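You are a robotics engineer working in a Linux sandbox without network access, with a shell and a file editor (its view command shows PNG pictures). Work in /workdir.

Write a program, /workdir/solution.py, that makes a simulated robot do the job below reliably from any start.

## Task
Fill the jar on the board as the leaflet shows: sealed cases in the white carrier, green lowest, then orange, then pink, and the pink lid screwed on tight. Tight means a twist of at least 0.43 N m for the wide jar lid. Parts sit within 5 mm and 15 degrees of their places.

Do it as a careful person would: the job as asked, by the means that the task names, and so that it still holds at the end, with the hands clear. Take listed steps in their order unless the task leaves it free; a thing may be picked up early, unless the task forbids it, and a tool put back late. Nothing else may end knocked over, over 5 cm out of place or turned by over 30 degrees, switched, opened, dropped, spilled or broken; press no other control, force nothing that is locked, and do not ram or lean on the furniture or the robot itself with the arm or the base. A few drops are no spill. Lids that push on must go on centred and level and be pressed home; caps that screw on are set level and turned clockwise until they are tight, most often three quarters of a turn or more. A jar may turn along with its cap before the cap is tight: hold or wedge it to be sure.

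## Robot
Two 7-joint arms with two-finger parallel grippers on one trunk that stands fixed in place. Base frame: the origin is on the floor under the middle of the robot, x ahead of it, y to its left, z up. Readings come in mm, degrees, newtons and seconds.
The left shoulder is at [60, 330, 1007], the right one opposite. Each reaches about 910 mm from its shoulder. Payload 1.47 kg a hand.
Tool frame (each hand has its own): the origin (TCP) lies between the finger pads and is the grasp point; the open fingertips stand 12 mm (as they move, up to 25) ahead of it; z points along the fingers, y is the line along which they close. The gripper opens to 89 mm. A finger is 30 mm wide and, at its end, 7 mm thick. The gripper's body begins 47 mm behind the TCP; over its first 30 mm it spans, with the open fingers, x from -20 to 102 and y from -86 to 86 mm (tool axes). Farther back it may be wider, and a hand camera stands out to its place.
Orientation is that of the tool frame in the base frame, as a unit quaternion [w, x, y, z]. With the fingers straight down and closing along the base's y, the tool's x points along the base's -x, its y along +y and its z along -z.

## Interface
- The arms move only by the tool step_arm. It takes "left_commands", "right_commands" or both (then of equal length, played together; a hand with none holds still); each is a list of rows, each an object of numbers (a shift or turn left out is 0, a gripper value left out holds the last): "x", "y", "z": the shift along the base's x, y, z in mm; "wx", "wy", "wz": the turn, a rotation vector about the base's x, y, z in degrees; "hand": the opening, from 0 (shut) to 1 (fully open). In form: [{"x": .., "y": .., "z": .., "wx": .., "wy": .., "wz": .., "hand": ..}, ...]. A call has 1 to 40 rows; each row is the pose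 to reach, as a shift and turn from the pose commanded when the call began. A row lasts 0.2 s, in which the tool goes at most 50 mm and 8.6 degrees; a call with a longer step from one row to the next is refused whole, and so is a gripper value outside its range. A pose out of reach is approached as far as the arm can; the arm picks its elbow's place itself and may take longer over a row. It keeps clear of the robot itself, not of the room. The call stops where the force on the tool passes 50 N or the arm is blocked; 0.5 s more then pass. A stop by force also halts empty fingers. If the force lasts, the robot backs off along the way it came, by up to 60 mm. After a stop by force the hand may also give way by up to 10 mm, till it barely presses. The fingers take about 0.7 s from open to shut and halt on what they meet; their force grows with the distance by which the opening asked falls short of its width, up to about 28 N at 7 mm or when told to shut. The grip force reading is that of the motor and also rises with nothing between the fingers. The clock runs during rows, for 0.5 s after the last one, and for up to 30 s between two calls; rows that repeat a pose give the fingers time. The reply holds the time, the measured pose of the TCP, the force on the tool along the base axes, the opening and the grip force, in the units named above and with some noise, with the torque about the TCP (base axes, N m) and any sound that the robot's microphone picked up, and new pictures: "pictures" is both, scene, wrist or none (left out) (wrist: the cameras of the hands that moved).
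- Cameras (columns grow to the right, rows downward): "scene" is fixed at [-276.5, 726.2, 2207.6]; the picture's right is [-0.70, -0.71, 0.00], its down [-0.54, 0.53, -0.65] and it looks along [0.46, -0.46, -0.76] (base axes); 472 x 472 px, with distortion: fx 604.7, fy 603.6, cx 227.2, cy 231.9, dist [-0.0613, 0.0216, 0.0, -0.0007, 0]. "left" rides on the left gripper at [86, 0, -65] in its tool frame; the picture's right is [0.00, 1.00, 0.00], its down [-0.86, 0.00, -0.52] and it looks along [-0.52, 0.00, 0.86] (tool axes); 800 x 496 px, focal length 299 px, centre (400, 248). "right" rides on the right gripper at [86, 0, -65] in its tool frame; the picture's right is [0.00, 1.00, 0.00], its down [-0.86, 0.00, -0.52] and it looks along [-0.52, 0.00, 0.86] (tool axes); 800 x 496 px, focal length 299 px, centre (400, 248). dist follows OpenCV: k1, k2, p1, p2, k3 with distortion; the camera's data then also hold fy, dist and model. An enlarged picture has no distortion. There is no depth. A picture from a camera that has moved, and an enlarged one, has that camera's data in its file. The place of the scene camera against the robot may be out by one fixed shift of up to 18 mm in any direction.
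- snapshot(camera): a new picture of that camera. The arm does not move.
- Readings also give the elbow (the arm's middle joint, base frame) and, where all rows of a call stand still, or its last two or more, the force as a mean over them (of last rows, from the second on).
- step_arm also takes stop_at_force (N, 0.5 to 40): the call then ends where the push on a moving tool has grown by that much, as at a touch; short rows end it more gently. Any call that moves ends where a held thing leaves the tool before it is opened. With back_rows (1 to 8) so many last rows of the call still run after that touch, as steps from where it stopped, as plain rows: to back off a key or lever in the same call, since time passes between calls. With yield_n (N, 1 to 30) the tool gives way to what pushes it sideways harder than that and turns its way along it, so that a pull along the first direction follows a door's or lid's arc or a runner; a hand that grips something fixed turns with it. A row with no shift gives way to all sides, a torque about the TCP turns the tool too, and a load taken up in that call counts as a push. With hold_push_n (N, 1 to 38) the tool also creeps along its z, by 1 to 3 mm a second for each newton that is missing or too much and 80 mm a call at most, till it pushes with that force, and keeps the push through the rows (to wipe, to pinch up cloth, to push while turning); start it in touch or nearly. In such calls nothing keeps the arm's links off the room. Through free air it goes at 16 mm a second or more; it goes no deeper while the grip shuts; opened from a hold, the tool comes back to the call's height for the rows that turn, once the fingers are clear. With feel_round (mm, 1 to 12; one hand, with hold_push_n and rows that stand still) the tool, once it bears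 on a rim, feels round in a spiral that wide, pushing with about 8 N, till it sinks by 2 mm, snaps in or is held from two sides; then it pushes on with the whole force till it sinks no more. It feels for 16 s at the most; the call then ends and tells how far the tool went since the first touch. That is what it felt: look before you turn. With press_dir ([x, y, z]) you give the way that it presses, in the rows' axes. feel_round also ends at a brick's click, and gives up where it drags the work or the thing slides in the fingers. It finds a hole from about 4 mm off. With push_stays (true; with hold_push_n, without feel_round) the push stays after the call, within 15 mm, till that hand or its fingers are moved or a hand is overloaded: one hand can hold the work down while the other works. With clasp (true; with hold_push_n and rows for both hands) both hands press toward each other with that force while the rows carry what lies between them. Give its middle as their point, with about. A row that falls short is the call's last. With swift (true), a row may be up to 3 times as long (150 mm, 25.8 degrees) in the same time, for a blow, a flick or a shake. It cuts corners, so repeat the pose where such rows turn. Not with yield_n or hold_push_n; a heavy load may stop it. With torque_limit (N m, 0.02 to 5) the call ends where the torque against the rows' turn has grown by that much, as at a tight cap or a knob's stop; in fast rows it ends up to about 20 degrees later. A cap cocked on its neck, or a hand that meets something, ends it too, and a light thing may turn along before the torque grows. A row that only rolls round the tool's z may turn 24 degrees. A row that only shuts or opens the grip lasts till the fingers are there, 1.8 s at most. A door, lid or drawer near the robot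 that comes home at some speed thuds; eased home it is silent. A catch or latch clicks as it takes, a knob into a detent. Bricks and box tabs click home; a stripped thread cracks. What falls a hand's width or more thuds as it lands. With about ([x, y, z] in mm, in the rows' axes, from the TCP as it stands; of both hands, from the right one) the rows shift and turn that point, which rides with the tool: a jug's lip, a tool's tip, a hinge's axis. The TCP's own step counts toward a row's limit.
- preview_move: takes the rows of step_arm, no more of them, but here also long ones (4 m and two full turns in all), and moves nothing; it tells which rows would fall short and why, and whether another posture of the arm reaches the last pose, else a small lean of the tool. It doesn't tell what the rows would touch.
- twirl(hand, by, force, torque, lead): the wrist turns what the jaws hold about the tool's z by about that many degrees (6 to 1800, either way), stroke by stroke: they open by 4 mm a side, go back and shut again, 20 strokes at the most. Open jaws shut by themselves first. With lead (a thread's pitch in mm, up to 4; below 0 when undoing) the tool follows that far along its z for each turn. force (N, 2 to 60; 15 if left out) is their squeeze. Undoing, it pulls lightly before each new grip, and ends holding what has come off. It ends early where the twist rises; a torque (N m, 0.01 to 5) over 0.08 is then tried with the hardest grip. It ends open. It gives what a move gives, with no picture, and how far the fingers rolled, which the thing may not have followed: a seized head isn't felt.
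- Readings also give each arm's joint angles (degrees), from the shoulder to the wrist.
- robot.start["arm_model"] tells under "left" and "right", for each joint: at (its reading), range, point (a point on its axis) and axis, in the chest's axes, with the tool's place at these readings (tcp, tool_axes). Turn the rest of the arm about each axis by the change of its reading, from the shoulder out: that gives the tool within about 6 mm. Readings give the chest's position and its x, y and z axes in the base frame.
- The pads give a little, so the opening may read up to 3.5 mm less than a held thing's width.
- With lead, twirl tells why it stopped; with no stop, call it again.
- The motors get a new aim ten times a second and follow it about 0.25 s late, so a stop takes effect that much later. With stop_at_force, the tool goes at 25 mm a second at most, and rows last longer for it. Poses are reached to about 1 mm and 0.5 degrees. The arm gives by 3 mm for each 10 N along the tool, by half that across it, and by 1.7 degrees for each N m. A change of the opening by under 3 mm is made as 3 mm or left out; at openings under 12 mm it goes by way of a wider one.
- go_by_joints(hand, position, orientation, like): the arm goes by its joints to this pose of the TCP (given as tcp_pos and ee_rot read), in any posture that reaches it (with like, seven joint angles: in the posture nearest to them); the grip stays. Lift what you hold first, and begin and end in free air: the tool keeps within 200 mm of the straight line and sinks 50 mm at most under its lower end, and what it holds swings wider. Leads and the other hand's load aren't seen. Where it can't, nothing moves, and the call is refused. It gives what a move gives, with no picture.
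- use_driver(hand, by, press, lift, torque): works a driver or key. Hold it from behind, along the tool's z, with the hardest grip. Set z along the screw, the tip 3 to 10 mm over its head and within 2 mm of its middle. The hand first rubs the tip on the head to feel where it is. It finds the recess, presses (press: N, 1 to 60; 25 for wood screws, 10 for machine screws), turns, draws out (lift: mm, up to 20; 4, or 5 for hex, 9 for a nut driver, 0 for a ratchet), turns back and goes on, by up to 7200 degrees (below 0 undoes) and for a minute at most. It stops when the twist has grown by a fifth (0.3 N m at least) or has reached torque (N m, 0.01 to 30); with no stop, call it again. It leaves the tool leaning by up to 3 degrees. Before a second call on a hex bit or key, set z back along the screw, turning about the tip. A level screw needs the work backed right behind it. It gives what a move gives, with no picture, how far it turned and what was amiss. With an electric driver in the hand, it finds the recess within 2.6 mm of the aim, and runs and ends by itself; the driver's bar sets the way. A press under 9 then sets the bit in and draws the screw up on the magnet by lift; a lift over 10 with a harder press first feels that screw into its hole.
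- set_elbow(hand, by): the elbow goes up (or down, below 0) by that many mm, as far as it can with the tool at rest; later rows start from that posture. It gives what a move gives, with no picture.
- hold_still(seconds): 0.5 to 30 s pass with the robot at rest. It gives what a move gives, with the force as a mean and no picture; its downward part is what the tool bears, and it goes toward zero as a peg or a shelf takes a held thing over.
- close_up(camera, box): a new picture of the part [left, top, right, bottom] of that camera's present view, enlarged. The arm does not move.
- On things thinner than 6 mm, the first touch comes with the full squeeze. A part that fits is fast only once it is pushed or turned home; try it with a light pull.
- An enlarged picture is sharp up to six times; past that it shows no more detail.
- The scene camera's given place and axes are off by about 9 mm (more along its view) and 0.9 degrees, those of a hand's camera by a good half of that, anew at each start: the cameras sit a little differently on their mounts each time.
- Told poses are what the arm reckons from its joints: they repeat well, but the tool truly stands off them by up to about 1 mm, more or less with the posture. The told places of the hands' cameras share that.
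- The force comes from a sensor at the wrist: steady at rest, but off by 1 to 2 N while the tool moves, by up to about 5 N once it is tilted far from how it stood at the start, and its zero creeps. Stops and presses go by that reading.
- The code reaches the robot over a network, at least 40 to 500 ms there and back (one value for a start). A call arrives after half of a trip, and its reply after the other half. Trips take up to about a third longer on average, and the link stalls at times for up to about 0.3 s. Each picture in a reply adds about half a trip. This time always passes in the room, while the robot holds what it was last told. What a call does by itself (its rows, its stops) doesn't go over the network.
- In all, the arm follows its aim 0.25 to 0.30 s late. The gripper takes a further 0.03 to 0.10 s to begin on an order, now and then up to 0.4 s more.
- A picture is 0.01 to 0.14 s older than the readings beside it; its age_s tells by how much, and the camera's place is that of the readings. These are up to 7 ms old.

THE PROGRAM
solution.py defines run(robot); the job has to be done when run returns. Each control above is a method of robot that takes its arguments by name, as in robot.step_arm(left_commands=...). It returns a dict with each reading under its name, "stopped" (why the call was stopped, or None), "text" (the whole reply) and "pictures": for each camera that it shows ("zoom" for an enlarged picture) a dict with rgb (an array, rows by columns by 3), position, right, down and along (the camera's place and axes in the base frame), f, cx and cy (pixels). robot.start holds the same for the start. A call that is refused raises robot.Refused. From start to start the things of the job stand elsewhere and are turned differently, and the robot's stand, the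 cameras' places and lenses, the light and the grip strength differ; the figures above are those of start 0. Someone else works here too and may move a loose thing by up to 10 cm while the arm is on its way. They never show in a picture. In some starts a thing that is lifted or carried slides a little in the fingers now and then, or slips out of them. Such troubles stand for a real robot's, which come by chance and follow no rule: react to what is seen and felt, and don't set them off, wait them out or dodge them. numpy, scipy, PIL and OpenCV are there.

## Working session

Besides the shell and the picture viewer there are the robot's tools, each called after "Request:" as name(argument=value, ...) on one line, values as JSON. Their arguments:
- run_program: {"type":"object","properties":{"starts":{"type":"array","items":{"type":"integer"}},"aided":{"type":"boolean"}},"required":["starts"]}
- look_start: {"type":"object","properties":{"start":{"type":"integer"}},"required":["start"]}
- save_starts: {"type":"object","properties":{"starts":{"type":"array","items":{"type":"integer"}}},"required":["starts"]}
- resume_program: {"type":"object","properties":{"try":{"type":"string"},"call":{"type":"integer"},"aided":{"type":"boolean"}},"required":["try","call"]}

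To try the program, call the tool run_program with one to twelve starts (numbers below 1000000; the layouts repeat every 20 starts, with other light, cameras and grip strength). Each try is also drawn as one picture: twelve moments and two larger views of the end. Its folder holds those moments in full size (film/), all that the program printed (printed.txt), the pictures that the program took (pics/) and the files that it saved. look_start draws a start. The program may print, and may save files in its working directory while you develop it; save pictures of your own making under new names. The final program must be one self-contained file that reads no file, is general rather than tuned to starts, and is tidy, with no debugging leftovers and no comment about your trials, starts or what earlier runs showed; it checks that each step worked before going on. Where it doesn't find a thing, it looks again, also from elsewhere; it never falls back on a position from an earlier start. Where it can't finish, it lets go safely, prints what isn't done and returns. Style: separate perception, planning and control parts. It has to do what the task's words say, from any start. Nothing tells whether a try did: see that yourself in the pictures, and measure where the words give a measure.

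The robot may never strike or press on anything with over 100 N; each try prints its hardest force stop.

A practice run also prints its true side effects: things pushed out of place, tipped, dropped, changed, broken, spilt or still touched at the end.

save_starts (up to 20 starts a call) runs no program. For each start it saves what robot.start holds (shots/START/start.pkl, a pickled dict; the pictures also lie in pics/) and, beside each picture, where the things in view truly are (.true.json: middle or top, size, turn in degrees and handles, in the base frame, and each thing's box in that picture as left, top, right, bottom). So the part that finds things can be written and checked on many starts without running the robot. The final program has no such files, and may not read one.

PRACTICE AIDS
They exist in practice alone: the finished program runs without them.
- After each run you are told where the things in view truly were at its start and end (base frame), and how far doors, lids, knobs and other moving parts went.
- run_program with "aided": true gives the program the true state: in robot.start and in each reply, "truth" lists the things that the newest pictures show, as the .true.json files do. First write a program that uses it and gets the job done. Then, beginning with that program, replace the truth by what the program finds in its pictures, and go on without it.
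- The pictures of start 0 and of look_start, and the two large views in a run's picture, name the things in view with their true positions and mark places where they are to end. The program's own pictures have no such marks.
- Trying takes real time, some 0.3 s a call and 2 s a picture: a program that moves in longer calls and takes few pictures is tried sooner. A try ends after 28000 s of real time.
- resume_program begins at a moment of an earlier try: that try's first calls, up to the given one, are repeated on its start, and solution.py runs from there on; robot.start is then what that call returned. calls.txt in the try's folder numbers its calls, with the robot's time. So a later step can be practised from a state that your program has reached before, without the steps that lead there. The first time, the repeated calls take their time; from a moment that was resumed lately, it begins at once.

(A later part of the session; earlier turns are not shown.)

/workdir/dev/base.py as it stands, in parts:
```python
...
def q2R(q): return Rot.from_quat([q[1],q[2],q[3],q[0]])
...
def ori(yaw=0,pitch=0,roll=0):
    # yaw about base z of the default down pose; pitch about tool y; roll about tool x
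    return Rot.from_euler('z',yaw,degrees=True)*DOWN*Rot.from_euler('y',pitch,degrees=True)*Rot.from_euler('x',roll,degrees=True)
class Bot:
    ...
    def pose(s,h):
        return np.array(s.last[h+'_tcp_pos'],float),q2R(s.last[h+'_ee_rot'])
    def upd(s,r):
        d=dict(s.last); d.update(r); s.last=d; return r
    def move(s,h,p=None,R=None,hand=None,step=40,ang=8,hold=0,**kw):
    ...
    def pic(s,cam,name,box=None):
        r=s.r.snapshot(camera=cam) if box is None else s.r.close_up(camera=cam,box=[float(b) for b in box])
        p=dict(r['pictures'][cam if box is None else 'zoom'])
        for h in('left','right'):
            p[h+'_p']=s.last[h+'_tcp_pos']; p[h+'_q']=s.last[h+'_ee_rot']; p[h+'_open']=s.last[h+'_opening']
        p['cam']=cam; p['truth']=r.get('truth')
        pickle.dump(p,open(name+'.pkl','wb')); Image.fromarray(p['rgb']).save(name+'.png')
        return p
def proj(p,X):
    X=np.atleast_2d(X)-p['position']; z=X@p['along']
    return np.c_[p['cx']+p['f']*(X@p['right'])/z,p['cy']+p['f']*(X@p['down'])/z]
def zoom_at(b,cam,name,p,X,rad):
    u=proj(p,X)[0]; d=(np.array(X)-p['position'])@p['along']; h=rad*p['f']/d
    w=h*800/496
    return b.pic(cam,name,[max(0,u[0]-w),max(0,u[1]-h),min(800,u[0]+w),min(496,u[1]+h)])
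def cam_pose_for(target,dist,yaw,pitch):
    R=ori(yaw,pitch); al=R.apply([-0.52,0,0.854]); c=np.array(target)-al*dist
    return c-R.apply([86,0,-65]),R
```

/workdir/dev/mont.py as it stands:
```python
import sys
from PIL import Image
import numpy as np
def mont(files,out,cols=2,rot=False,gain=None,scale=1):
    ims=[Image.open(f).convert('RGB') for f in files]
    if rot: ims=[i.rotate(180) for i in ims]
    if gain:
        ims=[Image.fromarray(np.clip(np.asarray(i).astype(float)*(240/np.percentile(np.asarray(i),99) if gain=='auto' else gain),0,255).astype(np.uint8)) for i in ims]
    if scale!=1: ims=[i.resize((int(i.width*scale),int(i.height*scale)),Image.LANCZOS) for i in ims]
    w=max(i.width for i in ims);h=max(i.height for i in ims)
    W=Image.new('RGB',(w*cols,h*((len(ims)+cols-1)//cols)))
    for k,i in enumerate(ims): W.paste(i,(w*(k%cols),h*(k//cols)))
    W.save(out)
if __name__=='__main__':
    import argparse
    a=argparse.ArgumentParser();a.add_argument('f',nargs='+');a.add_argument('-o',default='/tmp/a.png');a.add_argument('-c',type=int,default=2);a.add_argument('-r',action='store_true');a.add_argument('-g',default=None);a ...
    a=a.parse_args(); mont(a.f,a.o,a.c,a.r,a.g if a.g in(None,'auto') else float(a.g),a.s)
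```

View /tmp/a.png

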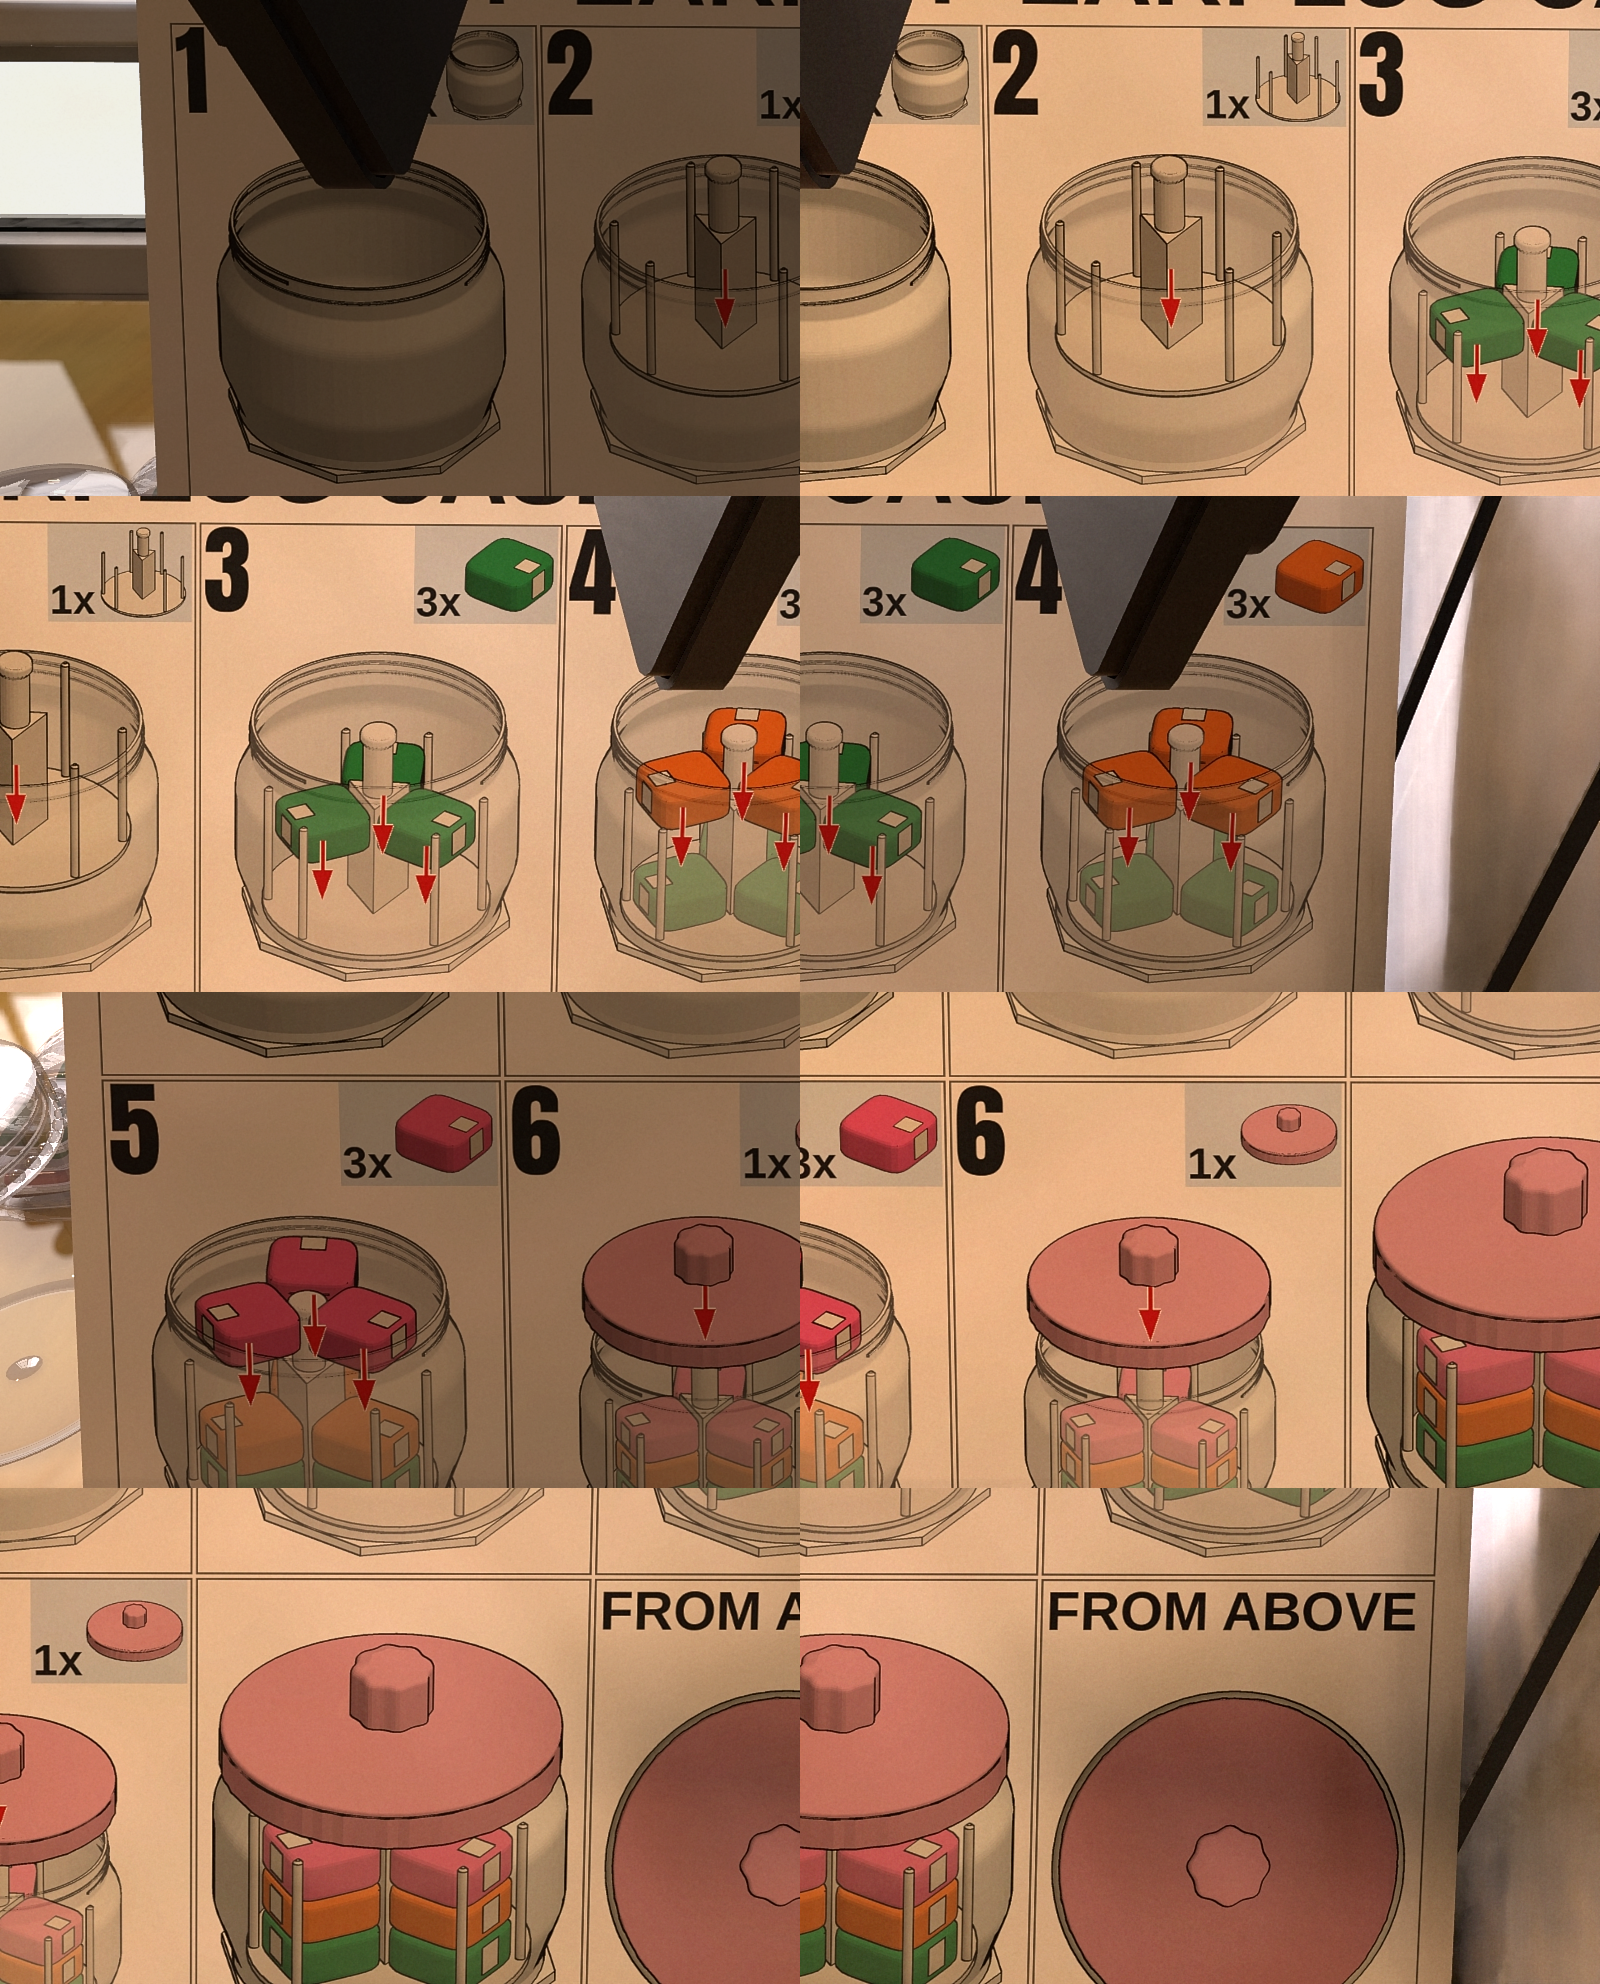

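View /tmp/b.png

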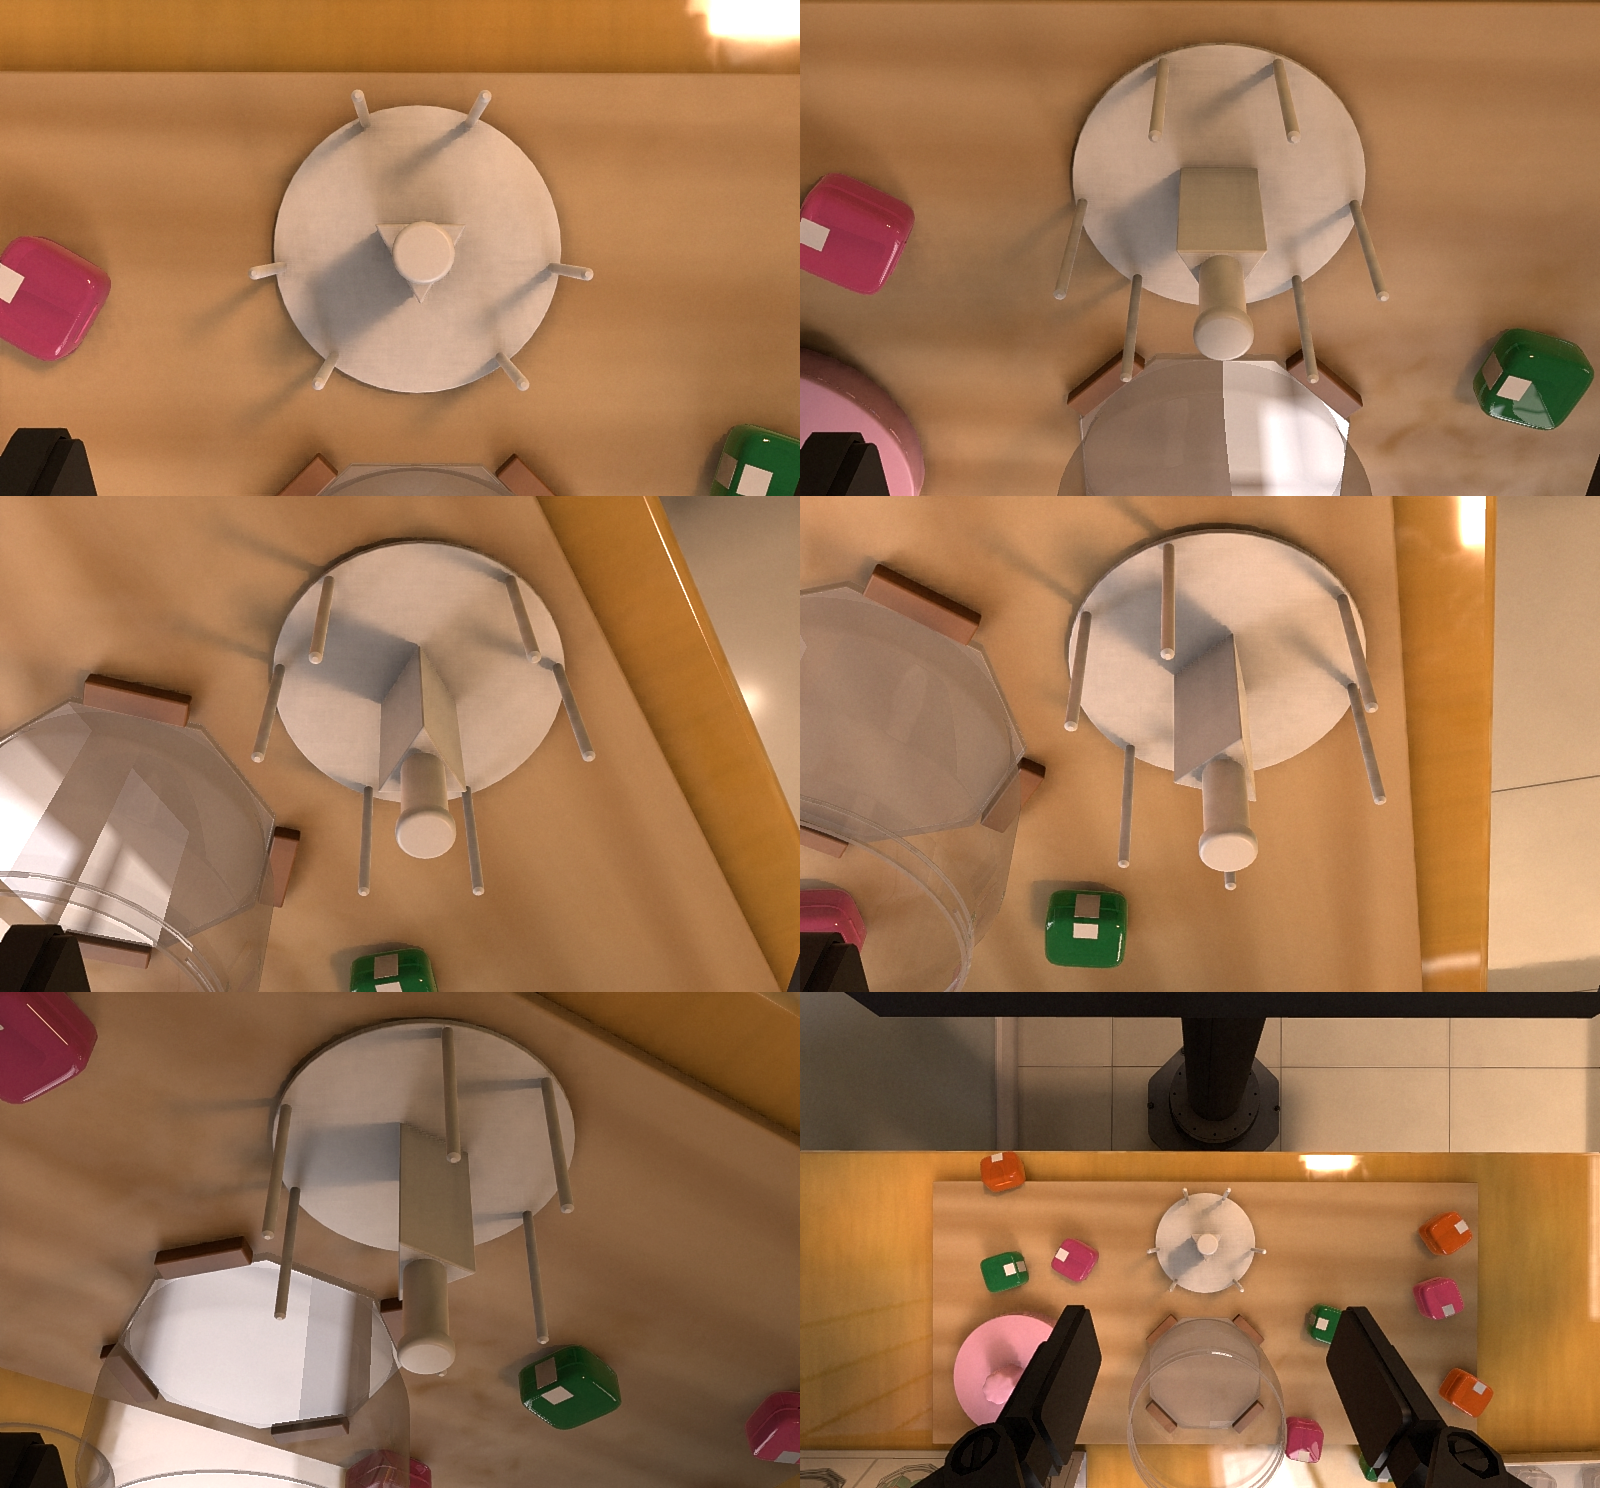

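```bash
cd /workdir; cat dev/base.py > solution.py; cat >> solution.py <<'EOF'
def run(robot):
    b=Bot(robot)
    T=np.array([430,-100,1000.])
    b.move('right',T,ori(0))
    b.move('left',[430,300,1100])
    # left camera looks along -y, horizontally
    p,R=cam_pose_for(T+[0,0,45],300,-90,-58.7); print(p)
    b.move('left',p,R)
    for yaw in (0,90):
        b.move('right',T,ori(yaw))
        for op in (1.0,0.40):
            b.move('right',T,ori(yaw),hand=op,hold=5)
            P=b.pic('left',f'g{yaw}_{op}')
            zoom_at(b,'left',f'gz{yaw}_{op}',P,T+[0,0,40],80)
            b.pic('right',f'own{yaw}_{op}')
    for op in (0.0,0.1,0.2,0.3,0.45,0.5,0.6,0.7,0.85):
        b.move('right',T,ori(90),hand=op,hold=5)
        zoom_at(b,'left',f'gzz_{op}',P,T+[0,0,40],80)
    print(b.last['text'])
EOF
```

```text
(no output)
```

Request:
run_program(starts=[1], aided=true)

```text
start 1: the program ran to its end; ended at 38 s after 39 calls; force stops 0; side effects: none; picture: runs/004_start1/film.png
truly, at the start (base frame, mm): case carrier middle [455.0, -40.0, 805.0], turned -60.0 degrees; sealed case middle [536.0, 83.0, 770.0], turned -18.0 degrees; sealed case middle [678.0, 139.0, 764.0], turned 89.0 degrees; sealed case middle [484.0, -239.0, 770.0], turned -163.0 degrees; sealed case middle [603.0, 219.0, 770.0], turned -123.0 degrees; sealed case middle [445.0, 198.0, 770.0], turned -145.0 degrees; sealed case middle [384.0, -243.0, 767.0], turned -71.0 degrees; sealed case middle [509.0, 191.0, 770.0], turned 110.0 degrees; sealed case middle [472.0, -169.0, 770.0], turned -30.0 degrees; sealed case middle [650.0, 57.0, 770.0], turned 81.0 degrees; wide jar lid middle [585.0, -225.0, 782.0], turned -90.0 degrees; wide jar middle [587.0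, -40.0, 810.0], turned -90.0 degrees; jar board middle [527.0, -40.0, 759.0], turned -90.0 degrees; jar lid middle [755.0, -98.0, 859.0], turned -160.0 degrees; case lid middle [703.0, 292.0, 769.0], turned to -0.0 degrees (shut 0.0, open 170.0); spare case middle [703.0, 292.0, 759.0], turned -96.0 degrees
truly, at the end (base frame, mm): case carrier middle [455.0, -40.0, 805.0], turned -60.0 degrees; sealed case middle [536.0, 83.0, 770.0], turned -18.0 degrees; sealed case middle [678.0, 139.0, 764.0], turned 89.0 degrees; sealed case middle [484.0, -239.0, 770.0], turned -163.0 degrees; sealed case middle [603.0, 219.0, 770.0], turned -123.0 degrees; sealed case middle [445.0, 198.0, 770.0], turned -145.0 degrees; sealed case middle [384.0, -243.0, 767.0], turned -71.0 degrees; sealed case middle [509.0, 191.0, 770.0], turned 110.0 degrees; sealed case middle [472.0, -169.0, 770.0], turned -30.0 degrees; sealed case middle [650.0, 57.0, 770.0], turned 81.0 degrees; wide jar lid middle [585.0, -225.0, 782.0], turned -90.0 degrees; jar board middle [527.0, -40.0, 759.0], turned -90.0 degrees; wide jar middle [587.0, -40.0, 810.0], turned -90.0 degrees; jar lid middle [755.0, -98.0, 859.0], turned -160.0 degrees; knobbed jar middle [755.0, -98.0, 800.0], turned -160.0 degrees; case lid middle [703.0, 292.0, 769.0], turned to -0.0 degrees (shut 0.0, open 170.0)
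truly, parts that move: case lid turns from 0 (shut) to 170 (open) degrees: -0 at the start, -0 to -0 on the way, -0 at the end
99.9] angerr 0.62 F [-0.1, -0.2, 0.3] open 88.8 stop None t 8.8
move right [ 430. -100. 1000.] -> [ 430.   -99.8 1000. ] angerr 0.20 F [-0.2, 0.0, 0.3] open 35.6 stop None t 12.2
move right [ 430. -100. 1000.] -> [429.8 -99.7 999.7] angerr 4.95 F [-0.6, -0.8, -0.1] open 35.6 stop None t 17.0
move right [ 430. -100. 1000.] -> [ 429.9 -100.1 1000. ] angerr 4.95 F [-0.7, -0.3, 0.0] open 88.8 stop None t 18.4
move right [ 430. -100. 1000.] -> [ 428.9 -100.6  998.7] angerr 4.95 F [-0.1, -0.2, -0.2] open 35.6 stop None t 21.6
move right [ 430. -100. 1000.] -> [ 428.9 -100.6  998.7] angerr 4.95 F [-0.1, -0.2, -0.2] open 0.0 stop None t 24.0
move right [ 430. -100. 1000.] -> [ 428.9 -100.6  998.7] angerr 4.95 F [-0.1, -0.2, -0.2] open 10.0 stop None t 25.4
move right [ 430. -100. 1000.] -> [ 428.9 -100.6  998.7] angerr 4.95 F [-0.1, -0.1, 0.0] open 18.1 stop None t 27.4
move right [ 430. -100. 1000.] -> [ 428.9 -100.6  998.7] angerr 4.95 F [-0.1, -0.1, -0.3] open 26.7 stop None t 29.4
move right [ 430. -100. 1000.] -> [ 428.9 -100.6  998.7] angerr 4.95 F [-0.1, -0.2, -0.2] open 40.0 stop None t 30.8
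move right [ 430. -100. 1000.] -> [ 428.9 -100.6  998.7] angerr 4.95 F [-0.2, -0.2, -0.2] open 44.8 stop None t 32.7
move right [ 430. -100. 1000.] -> [ 428.9 -100.6  998.7] angerr 4.95 F [-0.1, -0.1, -0.2] open 52.9 stop None t 34.5
move right [ 430. -100. 1000.] -> [ 428.9 -100.6  998.7] angerr 4.95 F [-0.2, -0.1, -0.2] open 62.1 stop None t 36.3
move right [ 430. -100. 1000.] -> [ 428.9 -100.6  998.7] angerr 4.95 F [-0.1, -0.2, -0.3] open 75.9 stop None t 37.6
time_s: 37.6
left_tcp_pos: [429.7, 135.1, 1087.4]
left_ee_rot: [0.298, 0.525, 0.741, -0.294]
left_ft_force: [0.4, -0.1, -0.2]
left_ft_torque: [-0.01, 0.03, -0.02]
left_opening: 88.8
left_grip_force: 0.0
left_joint angles: [125.0, -115.8, -43.2, 133.3, -72.3, 91.6, -175.3]
left_elbow: [250.0, 539.0, 914.1]
right_tcp_pos: [428.9, -100.6, 998.7]
right_ee_rot: [-0.001, -0.676, 0.737, 0.001]
right_ft_force: [-0.1, -0.2, -0.3]
right_ft_torque: [0.03, -0.02, 0.0]
right_opening: 75.9
right_grip_force: 0.1
right_joint angles: [166.2, -106.7, -36.4, 111.4, -88.3, 145.4, -175.0]
right_elbow: [352.0, -369.0, 963.0]
right hand out of reach, approached as far as the arm can: row 1 (row 1: joint 7 at its end (1 is at the shoulder); short by 2.0 mm and 5.0 degrees)
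right joints allow a turn about the tool's z of: [350.0, 0.0]
chest position: [-0.1, -0.1, 1007.0]
chest axes: [[1.0, 0.0, 0.0], [0.0, 1.0, 0.0], [0.0, 0.0, 1.0]]
```

```bash
cd /workdir; cd runs/004_start1; python3 ../../dev/mont.py gz0_1.0.png gz0_0.4.png gz90_1.0.png gz90_0.4.png g90_0.4.png own0_0.4.png -r -g 2 -c 2 -o /tmp/a.png
```

```text
(no output)
```

View /tmp/a.png

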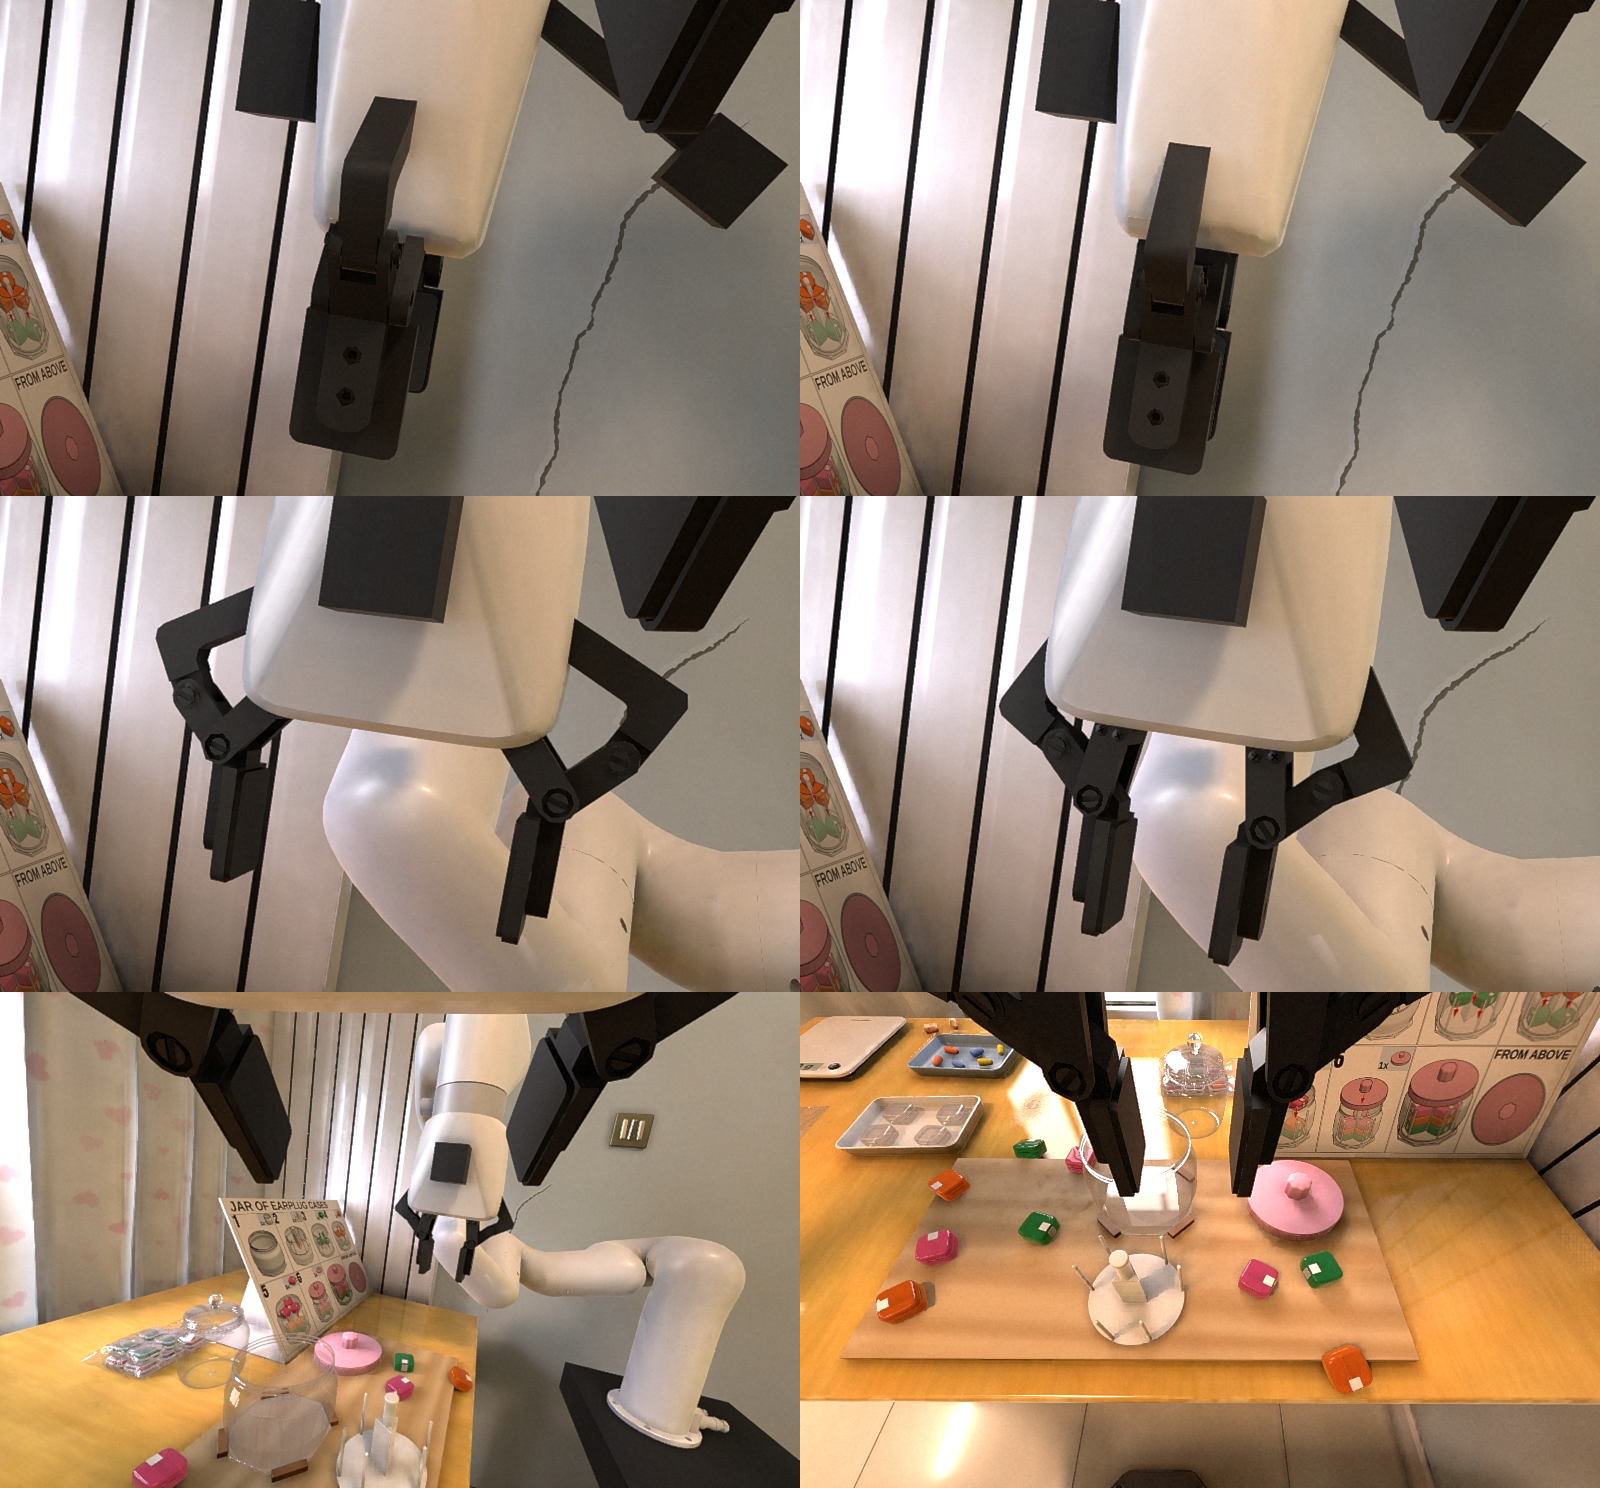

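```bash
cd /workdir; cat > dev/rect.py <<'EOF'
import pickle,numpy as np,cv2,sys
sys.path.insert(0,'/workdir/dev')
from base import *
def rect(p,O,U,V,ur,vr,s=5,gain=2,grid=10):
    us=np.arange(ur[0],ur[1],1/s);vs=np.arange(vr[0],vr[1],1/s)
    uu,vv=np.meshgrid(us,vs)
    X=np.array(O)+uu.reshape(-1,1)*np.array(U)+vv.reshape(-1,1)*np.array(V)
    m=proj(p,X).reshape(*uu.shape,2).astype(np.float32)-0.5
    im=cv2.remap(p['rgb'],m[...,0],m[...,1],cv2.INTER_CUBIC)
    im=np.clip(im*float(gain),0,255).astype(np.uint8)
    if grid:
        ov=im.copy()
        for u in range(int(np.ceil(ur[0]/grid))*grid,int(ur[1]),grid):
            x=int((u-ur[0])*s); cv2.line(ov,(x,0),(x,im.shape[0]),(0,255,255),1); cv2.putText(im,str(u),(x-8,12),0,0.35,(255,0,0),1)
        for v in range(int(np.ceil(vr[0]/grid))*grid,int(vr[1]),grid):
            y=int((v-vr[0])*s); cv2.line(ov,(0,y),(im.shape[1],y),(0,255,255),1); cv2.putText(im,str(v),(0,y+4),0,0.35,(255,0,0),1)
        im=(im*0.75+ov*0.25).astype(np.uint8)
    return im
EOF
python3 - <<'EOF'
import sys; sys.path.insert(0,'/workdir/dev')
from rect import *
ims=[]
for n in ['gz90_0.4','gzz_0.5','gz90_1.0']:
    p=pickle.load(open(f'/workdir/runs/004_start1/{n}.pkl','rb'))
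    R=q2R(p['right_q']).as_matrix()
    ims.append(rect(p,np.array(p['right_p'])-R[:,0]*6,R[:,1],R[:,2],(-95,95),(-110,35),4,2.5))
p=pickle.load(open(f'/workdir/runs/004_start1/gz0_0.4.pkl','rb'))
R=q2R(p['right_q']).as_matrix()
ims.append(rect(p,np.array(p['right_p']),R[:,0],R[:,2],(-70,120),(-110,35),4,2.5))
Image.fromarray(np.vstack([np.hstack(ims[:2]),np.hstack(ims[2:])])).save('/tmp/a.png')
EOF
```

```text
(no output)
```

View /tmp/a.png

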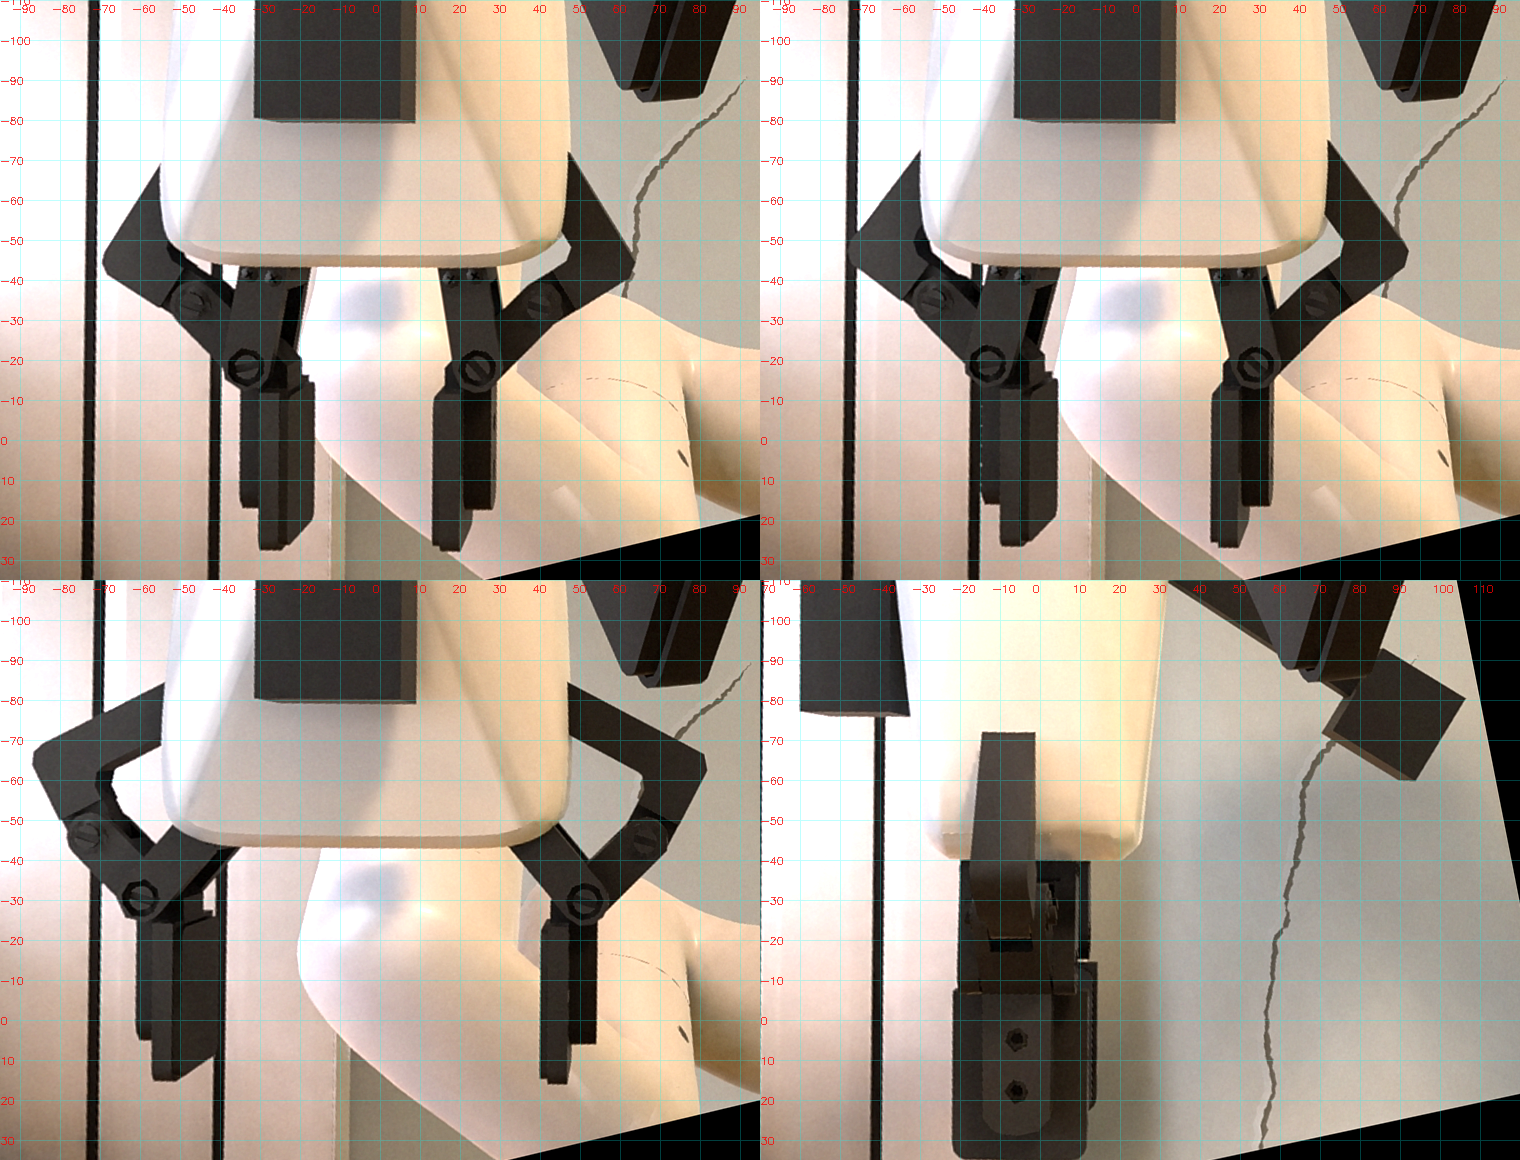

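```bash
cd /workdir; cat > dev/kin.py <<'EOF'
class Kin:
    def __init__(s,m,chest):
        s.at=np.array(m['at'],float); s.rng=np.array(m['range'],float); s.pt=np.array(m['point'],float)+chest
        ax=np.array(m['axis'],float); s.ax=ax/np.linalg.norm(ax,axis=1,keepdims=True)
        s.tcp=np.array(m['tcp'],float)+chest; s.R0=Rot.from_matrix(np.array(m['tool_axes']).T).as_matrix()
    def fk(s,q):
        R=np.eye(3);t=np.zeros(3);P=[];A=[]
        Rs=Rot.from_rotvec(s.ax*np.radians(q-s.at)[:,None]).as_matrix()
        for i in range(7):
            P.append(R@s.pt[i]+t);A.append(R@s.ax[i])
            t=t+R@(s.pt[i]-Rs[i]@s.pt[i]);R=R@Rs[i]
        return R@s.tcp+t,R@s.R0,np.array(P),np.array(A)
    def ik(s,p,R,q0,j3=0):
        q=np.array(q0,float)
        for it in range(100):
            pp,RR,P,A=s.fk(q)
            e=np.r_[(p-pp)/300,Rot.from_matrix(R@RR.T).as_rotvec(),np.radians(j3-q[2])]
            if np.abs(e).max()<1e-4: return q
            J=np.vstack([np.cross(A,pp-P).T/300,A.T,np.eye(7)[2]])
            d=np.linalg.solve(J.T@J+1e-4*np.eye(7),J.T@e)
            q+=np.degrees(d*min(1,0.4/np.abs(d).max()))
        return None
EOF
python3 - <<'EOF'
import sys; sys.path.insert(0,'/workdir/dev')
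exec(open('/workdir/dev/base.py').read()); exec(open('/workdir/dev/kin.py').read())
np.set_printoptions(suppress=True,precision=1,linewidth=150)
d=pickle.load(open('/workdir/shots/1/start.pkl','rb'))
K={h:Kin(d['arm_model'][h],np.array(d['chest position'])) for h in('left','right')}
print(K['right'].fk(np.array([166.2, -106.7, -36.4, 111.4, -88.3, 145.4, -175.0]))[:2])
for h,sg in(('left',1),('right',-1)):
  print(h,K[h].at)
  for p in ([230,150*sg,795],[230,330*sg,795],[266,0,860],[437,0,840],[687,-40*sg,840],[737,66*sg,795],[440,-100*sg,800],[300,330*sg,1100],[700,250*sg,1000],[687,-40*sg,950]):
    for yaw in (0,):
        q=K[h].ik(np.array(p,float),ori(yaw).as_matrix(),K[h].at)
        print(p,yaw,q, None if q is None else K[h].fk(q)[2][3])
for s in range(20):
    d=pickle.load(open(f'/workdir/shots/{s}/start.pkl','rb'))
    print(s,d['left_joint angles'],d['right_joint angles'])
EOF
```

```text
(array([ 428.8, -100.9,  999.3]), array([[-0.1, -1. , -0. ],
       [-1. ,  0.1, -0. ],
       [ 0. ,  0. , -1. ]]))
left [  27.4   -6.1    2.1  110.8    0.2   75.3 -150.7]
[230, 150, 795] 0 [  46.6  -23.9   -0.   173.     0.    30.8 -133.4] [  11.4  381.2 1296.1]
[230, 330, 795] 0 [  -0.   -54.8    0.   187.8    0.    47.  -180. ] [-149.4  329.8 1218.6]
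[266, 0, 860] 0 [  58.    -5.9   -0.   142.7    0.    43.1 -122. ] [  71.7  311.1 1303.8]
[437, 0, 840] 0 [  41.2   15.5   -0.   119.7    0.    44.8 -138.8] [ 156.8  245.1 1275.4]
[687, -40, 840] 0 None None
[737, 66, 795] 0 None None
[440, -100, 800] 0 [  48.5   31.5   -0.   102.6    0.    45.9 -131.5] [ 191.   181.7 1229.4]
[300, 330, 1100] 0 [  -0.   -45.7    0.   132.3    0.    93.4 -180. ] [-113.3  329.8 1249.1]
[700, 250, 1000] 0 [   7.1   37.5   -0.    58.8    0.    83.7 -172.9] [ 278.4  302.6 1207.3]
[687, -40, 950] 0 None None
right [  78.7  -34.   -44.5  118.7  -23.1   87.1 -139.3]
[230, -150, 795] 0 [  46.6  -23.8   -0.   173.     0.    30.8 -133.4] [  11.7 -381.1 1296.2]
[230, -330, 795] 0 [   0.   -54.8   -0.   187.8    0.    47.  -180. ] [-149.3 -330.2 1218.7]
[266, 0, 860] 0 [  58.    -5.8    0.   142.7   -0.    43.1 -122. ] [  71.8 -311.  1303.8]
[437, 0, 840] 0 [  41.2   15.5    0.   119.7   -0.    44.8 -138.8] [ 156.9 -245.2 1275.2]
[687, 40, 840] 0 None None
[737, -66, 795] 0 None None
[440, 100, 800] 0 [  48.5   31.5    0.   102.5   -0.    45.9 -131.5] [ 191.  -181.7 1229.2]
[300, -330, 1100] 0 [   0.   -45.8   -0.   132.4    0.    93.4 -180. ] [-113.3 -330.2 1249. ]
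[700, -250, 1000] 0 [   7.1   37.5    0.    58.7   -0.    83.7 -172.9] [ 278.4 -302.8 1207.2]
[687, 40, 950] 0 None None
0 [38.6, -18.3, -15.2, 124.8, -5.0, 72.8, -154.4] [62.4, -27.8, -23.5, 116.6, -10.7, 89.3, -138.5]
1 [27.4, -6.1, 2.1, 110.8, 0.2, 75.3, -150.7] [78.7, -34.0, -44.5, 118.7, -23.1, 87.1, -139.3]
2 [48.2, -9.4, -19.0, 113.2, -3.2, 75.8, -149.8] [65.9, -37.8, -25.9, 119.4, -15.6, 95.4, -136.7]
3 [84.1, -36.5, -48.4, 121.1, -26.5, 85.6, -136.1] [47.1, -17.9, -9.9, 117.5, -3.2, 80.1, -141.7]
4 [60.5, -24.3, -21.8, 113.4, -8.8, 89.2, -139.3] [63.0, -28.4, -24.0, 116.9, -11.2, 89.4, -138.3]
5 [37.2, -21.8, -15.1, 120.6, -5.7, 80.7, -155.9] [82.7, -27.6, -47.6, 115.3, -20.1, 84.4, -139.5]
6 [24.2, 2.1, 5.9, 101.5, -0.2, 76.4, -149.8] [-64.8, -39.0, 50.3, 125.5, 29.3, 82.8, 154.4]
7 [62.8, -27.2, -24.0, 118.7, -10.7, 86.6, -138.2] [56.4, -18.8, -17.7, 115.5, -5.7, 82.6, -139.6]
8 [51.8, -9.7, -22.8, 118.3, -4.0, 70.7, -149.4] [83.5, -49.7, -49.5, 123.6, -35.5, 93.2, -135.6]
9 [37.1, -7.1, 4.4, 109.2, 0.6, 77.9, -138.7] [65.7, -50.6, -34.1, 122.7, -26.1, 101.2, -142.8]
10 [39.8, -12.9, -13.5, 120.0, -3.1, 72.5, -152.4] [64.3, -30.9, -24.9, 116.3, -12.5, 92.2, -137.9]
11 [37.5, -21.9, -15.3, 121.3, -5.9, 80.0, -156.1] [82.2, -29.2, -48.0, 118.8, -21.5, 82.3, -139.0]
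12 [39.5, -15.2, -14.0, 116.2, -3.8, 78.6, -153.3] [85.2, -24.3, -50.8, 117.4, -19.0, 79.1, -139.2]
13 [42.3, -14.2, -4.2, 114.2, -1.0, 79.8, -141.7] [78.2, -34.7, -44.4, 119.9, -23.6, 86.6, -139.2]
14 [66.7, -41.4, -26.2, 121.0, -17.1, 97.1, -135.8] [47.7, -17.1, -10.1, 117.1, -3.0, 79.7, -141.4]
15 [-14.6, 8.2, -27.7, 98.5, 4.0, 74.2, 136.9] [91.2, -37.7, -52.3, 106.2, -29.2, 97.9, -138.8]
16 [83.5, -21.5, -50.5, 119.5, -17.1, 75.3, -140.6] [90.5, -45.1, -55.8, 119.3, -35.9, 90.1, -135.6]
17 [68.7, -22.6, -39.9, 123.2, -14.9, 75.0, -144.8] [58.4, -21.3, -19.8, 116.6, -7.1, 83.6, -139.4]
18 [76.6, -41.3, -41.6, 119.6, -26.0, 93.3, -138.8] [53.1, -18.1, -14.8, 112.8, -4.6, 84.7, -140.5]
19 [6.4, 15.8, 29.6, 88.9, -7.9, 77.4, -143.2] [-59.8, -30.7, 38.8, 124.5, 19.0, 80.8, 151.8]
```

```bash
cd /workdir; cat >> dev/kin.py <<'EOF'
def quat(R):
    q=R.as_quat(); return [float(q[3]),float(q[0]),float(q[1]),float(q[2])]
def gj(b,h,p,R,j3=0):
    if not hasattr(b,'K'): b.K={k:Kin(b.r.start['arm_model'][k],np.array(b.r.start['chest position'])) for k in('left','right')}
    q=b.K[h].ik(np.array(p,float),R.as_matrix(),np.array([30,0,0,110,0,60,0.]),j3)
    q[6]=(q[6]+180)%360-180
    t0=time.time()
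    r=b.upd(b.r.go_by_joints(hand=h,position=[float(v) for v in p],orientation=quat(R),like=[float(v) for v in q]))
    p1,R1=b.pose(h)
    print('gj',h,np.round(p,1),'->',p1,'angerr %.2f'%np.degrees((R1*R.inv()).magnitude()),'like',np.round(q),'got',r[h+'_joint angles'],r['stopped'],'t',r['time_s'],'real %.1f'%(time.time()-t0))
    return r
def grip(b,h,mm):
    r=b.upd(b.r.step_arm(**{h+'_commands':[{'hand':mm/88.8}]}))
    print('grip',h,mm,r[h+'_opening'],r[h+'_grip_force'],r[h+'_ft_force'],r['time_s'])
EOF
cat dev/base.py dev/kin.py > solution.py; cat >> solution.py <<'EOF'
def run(robot):
    b=Bot(robot); h='right'
    gj(b,'left',[330,380,1080],ori(20))
    J=np.array([587,-40.]); C=np.array([455,-40.])
    def look(name,X,rad):
        p,R=b.pose(h); cam=dict(position=p+R.apply([86,0,-65]),right=R.apply([0,1,0]),down=R.apply([-.854,0,-.52]),along=R.apply([-.52,0,.854]),f=298.6,cx=400,cy=248)
        t0=time.time(); zoom_at(b,h,name,cam,X,rad); print('pic real',time.time()-t0)
    # jar from above
    p,R=cam_pose_for([*J,800],260,0,31.3); gj(b,h,p,R); look('jar_top',[*J,800],85)
    gj(b,h,[*J,930],ori(0)); look('jar_0',[*J,810],85)
    gj(b,h,[*J,930],ori(-120)); look('jar_120',[*J,810],85)
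    gj(b,h,[*C,900],ori(0)); grip(b,h,30)
    b.move(h,[*C,860],ori(0)); look('knob',[*C,830],70)
    grip(b,h,0)
    b.move(h,[*C,980],ori(0)); 
    b.move(h,[*J,980],ori(0)); look('car_hover',[*J,870],85)
    b.move(h,[*J,855],ori(0),step=10,stop_at_force=4); print(b.last['text'])
    look('car_in',[*J,810],85)
    grip(b,h,30)
    b.move(h,[*J,930],ori(0)); look('car_in2',[*J,810],85)
    # green case
    G=np.array([484,-239.]); yaw=-163
    for k,yw in enumerate([yaw+90]):
        gj(b,h,[*G,880],ori(yw)); grip(b,h,50); look('case_hover',[*G,770],40)
    b.pic(h,'full')
    print(b.last['text'])
EOF
```

```text
(no output)
```

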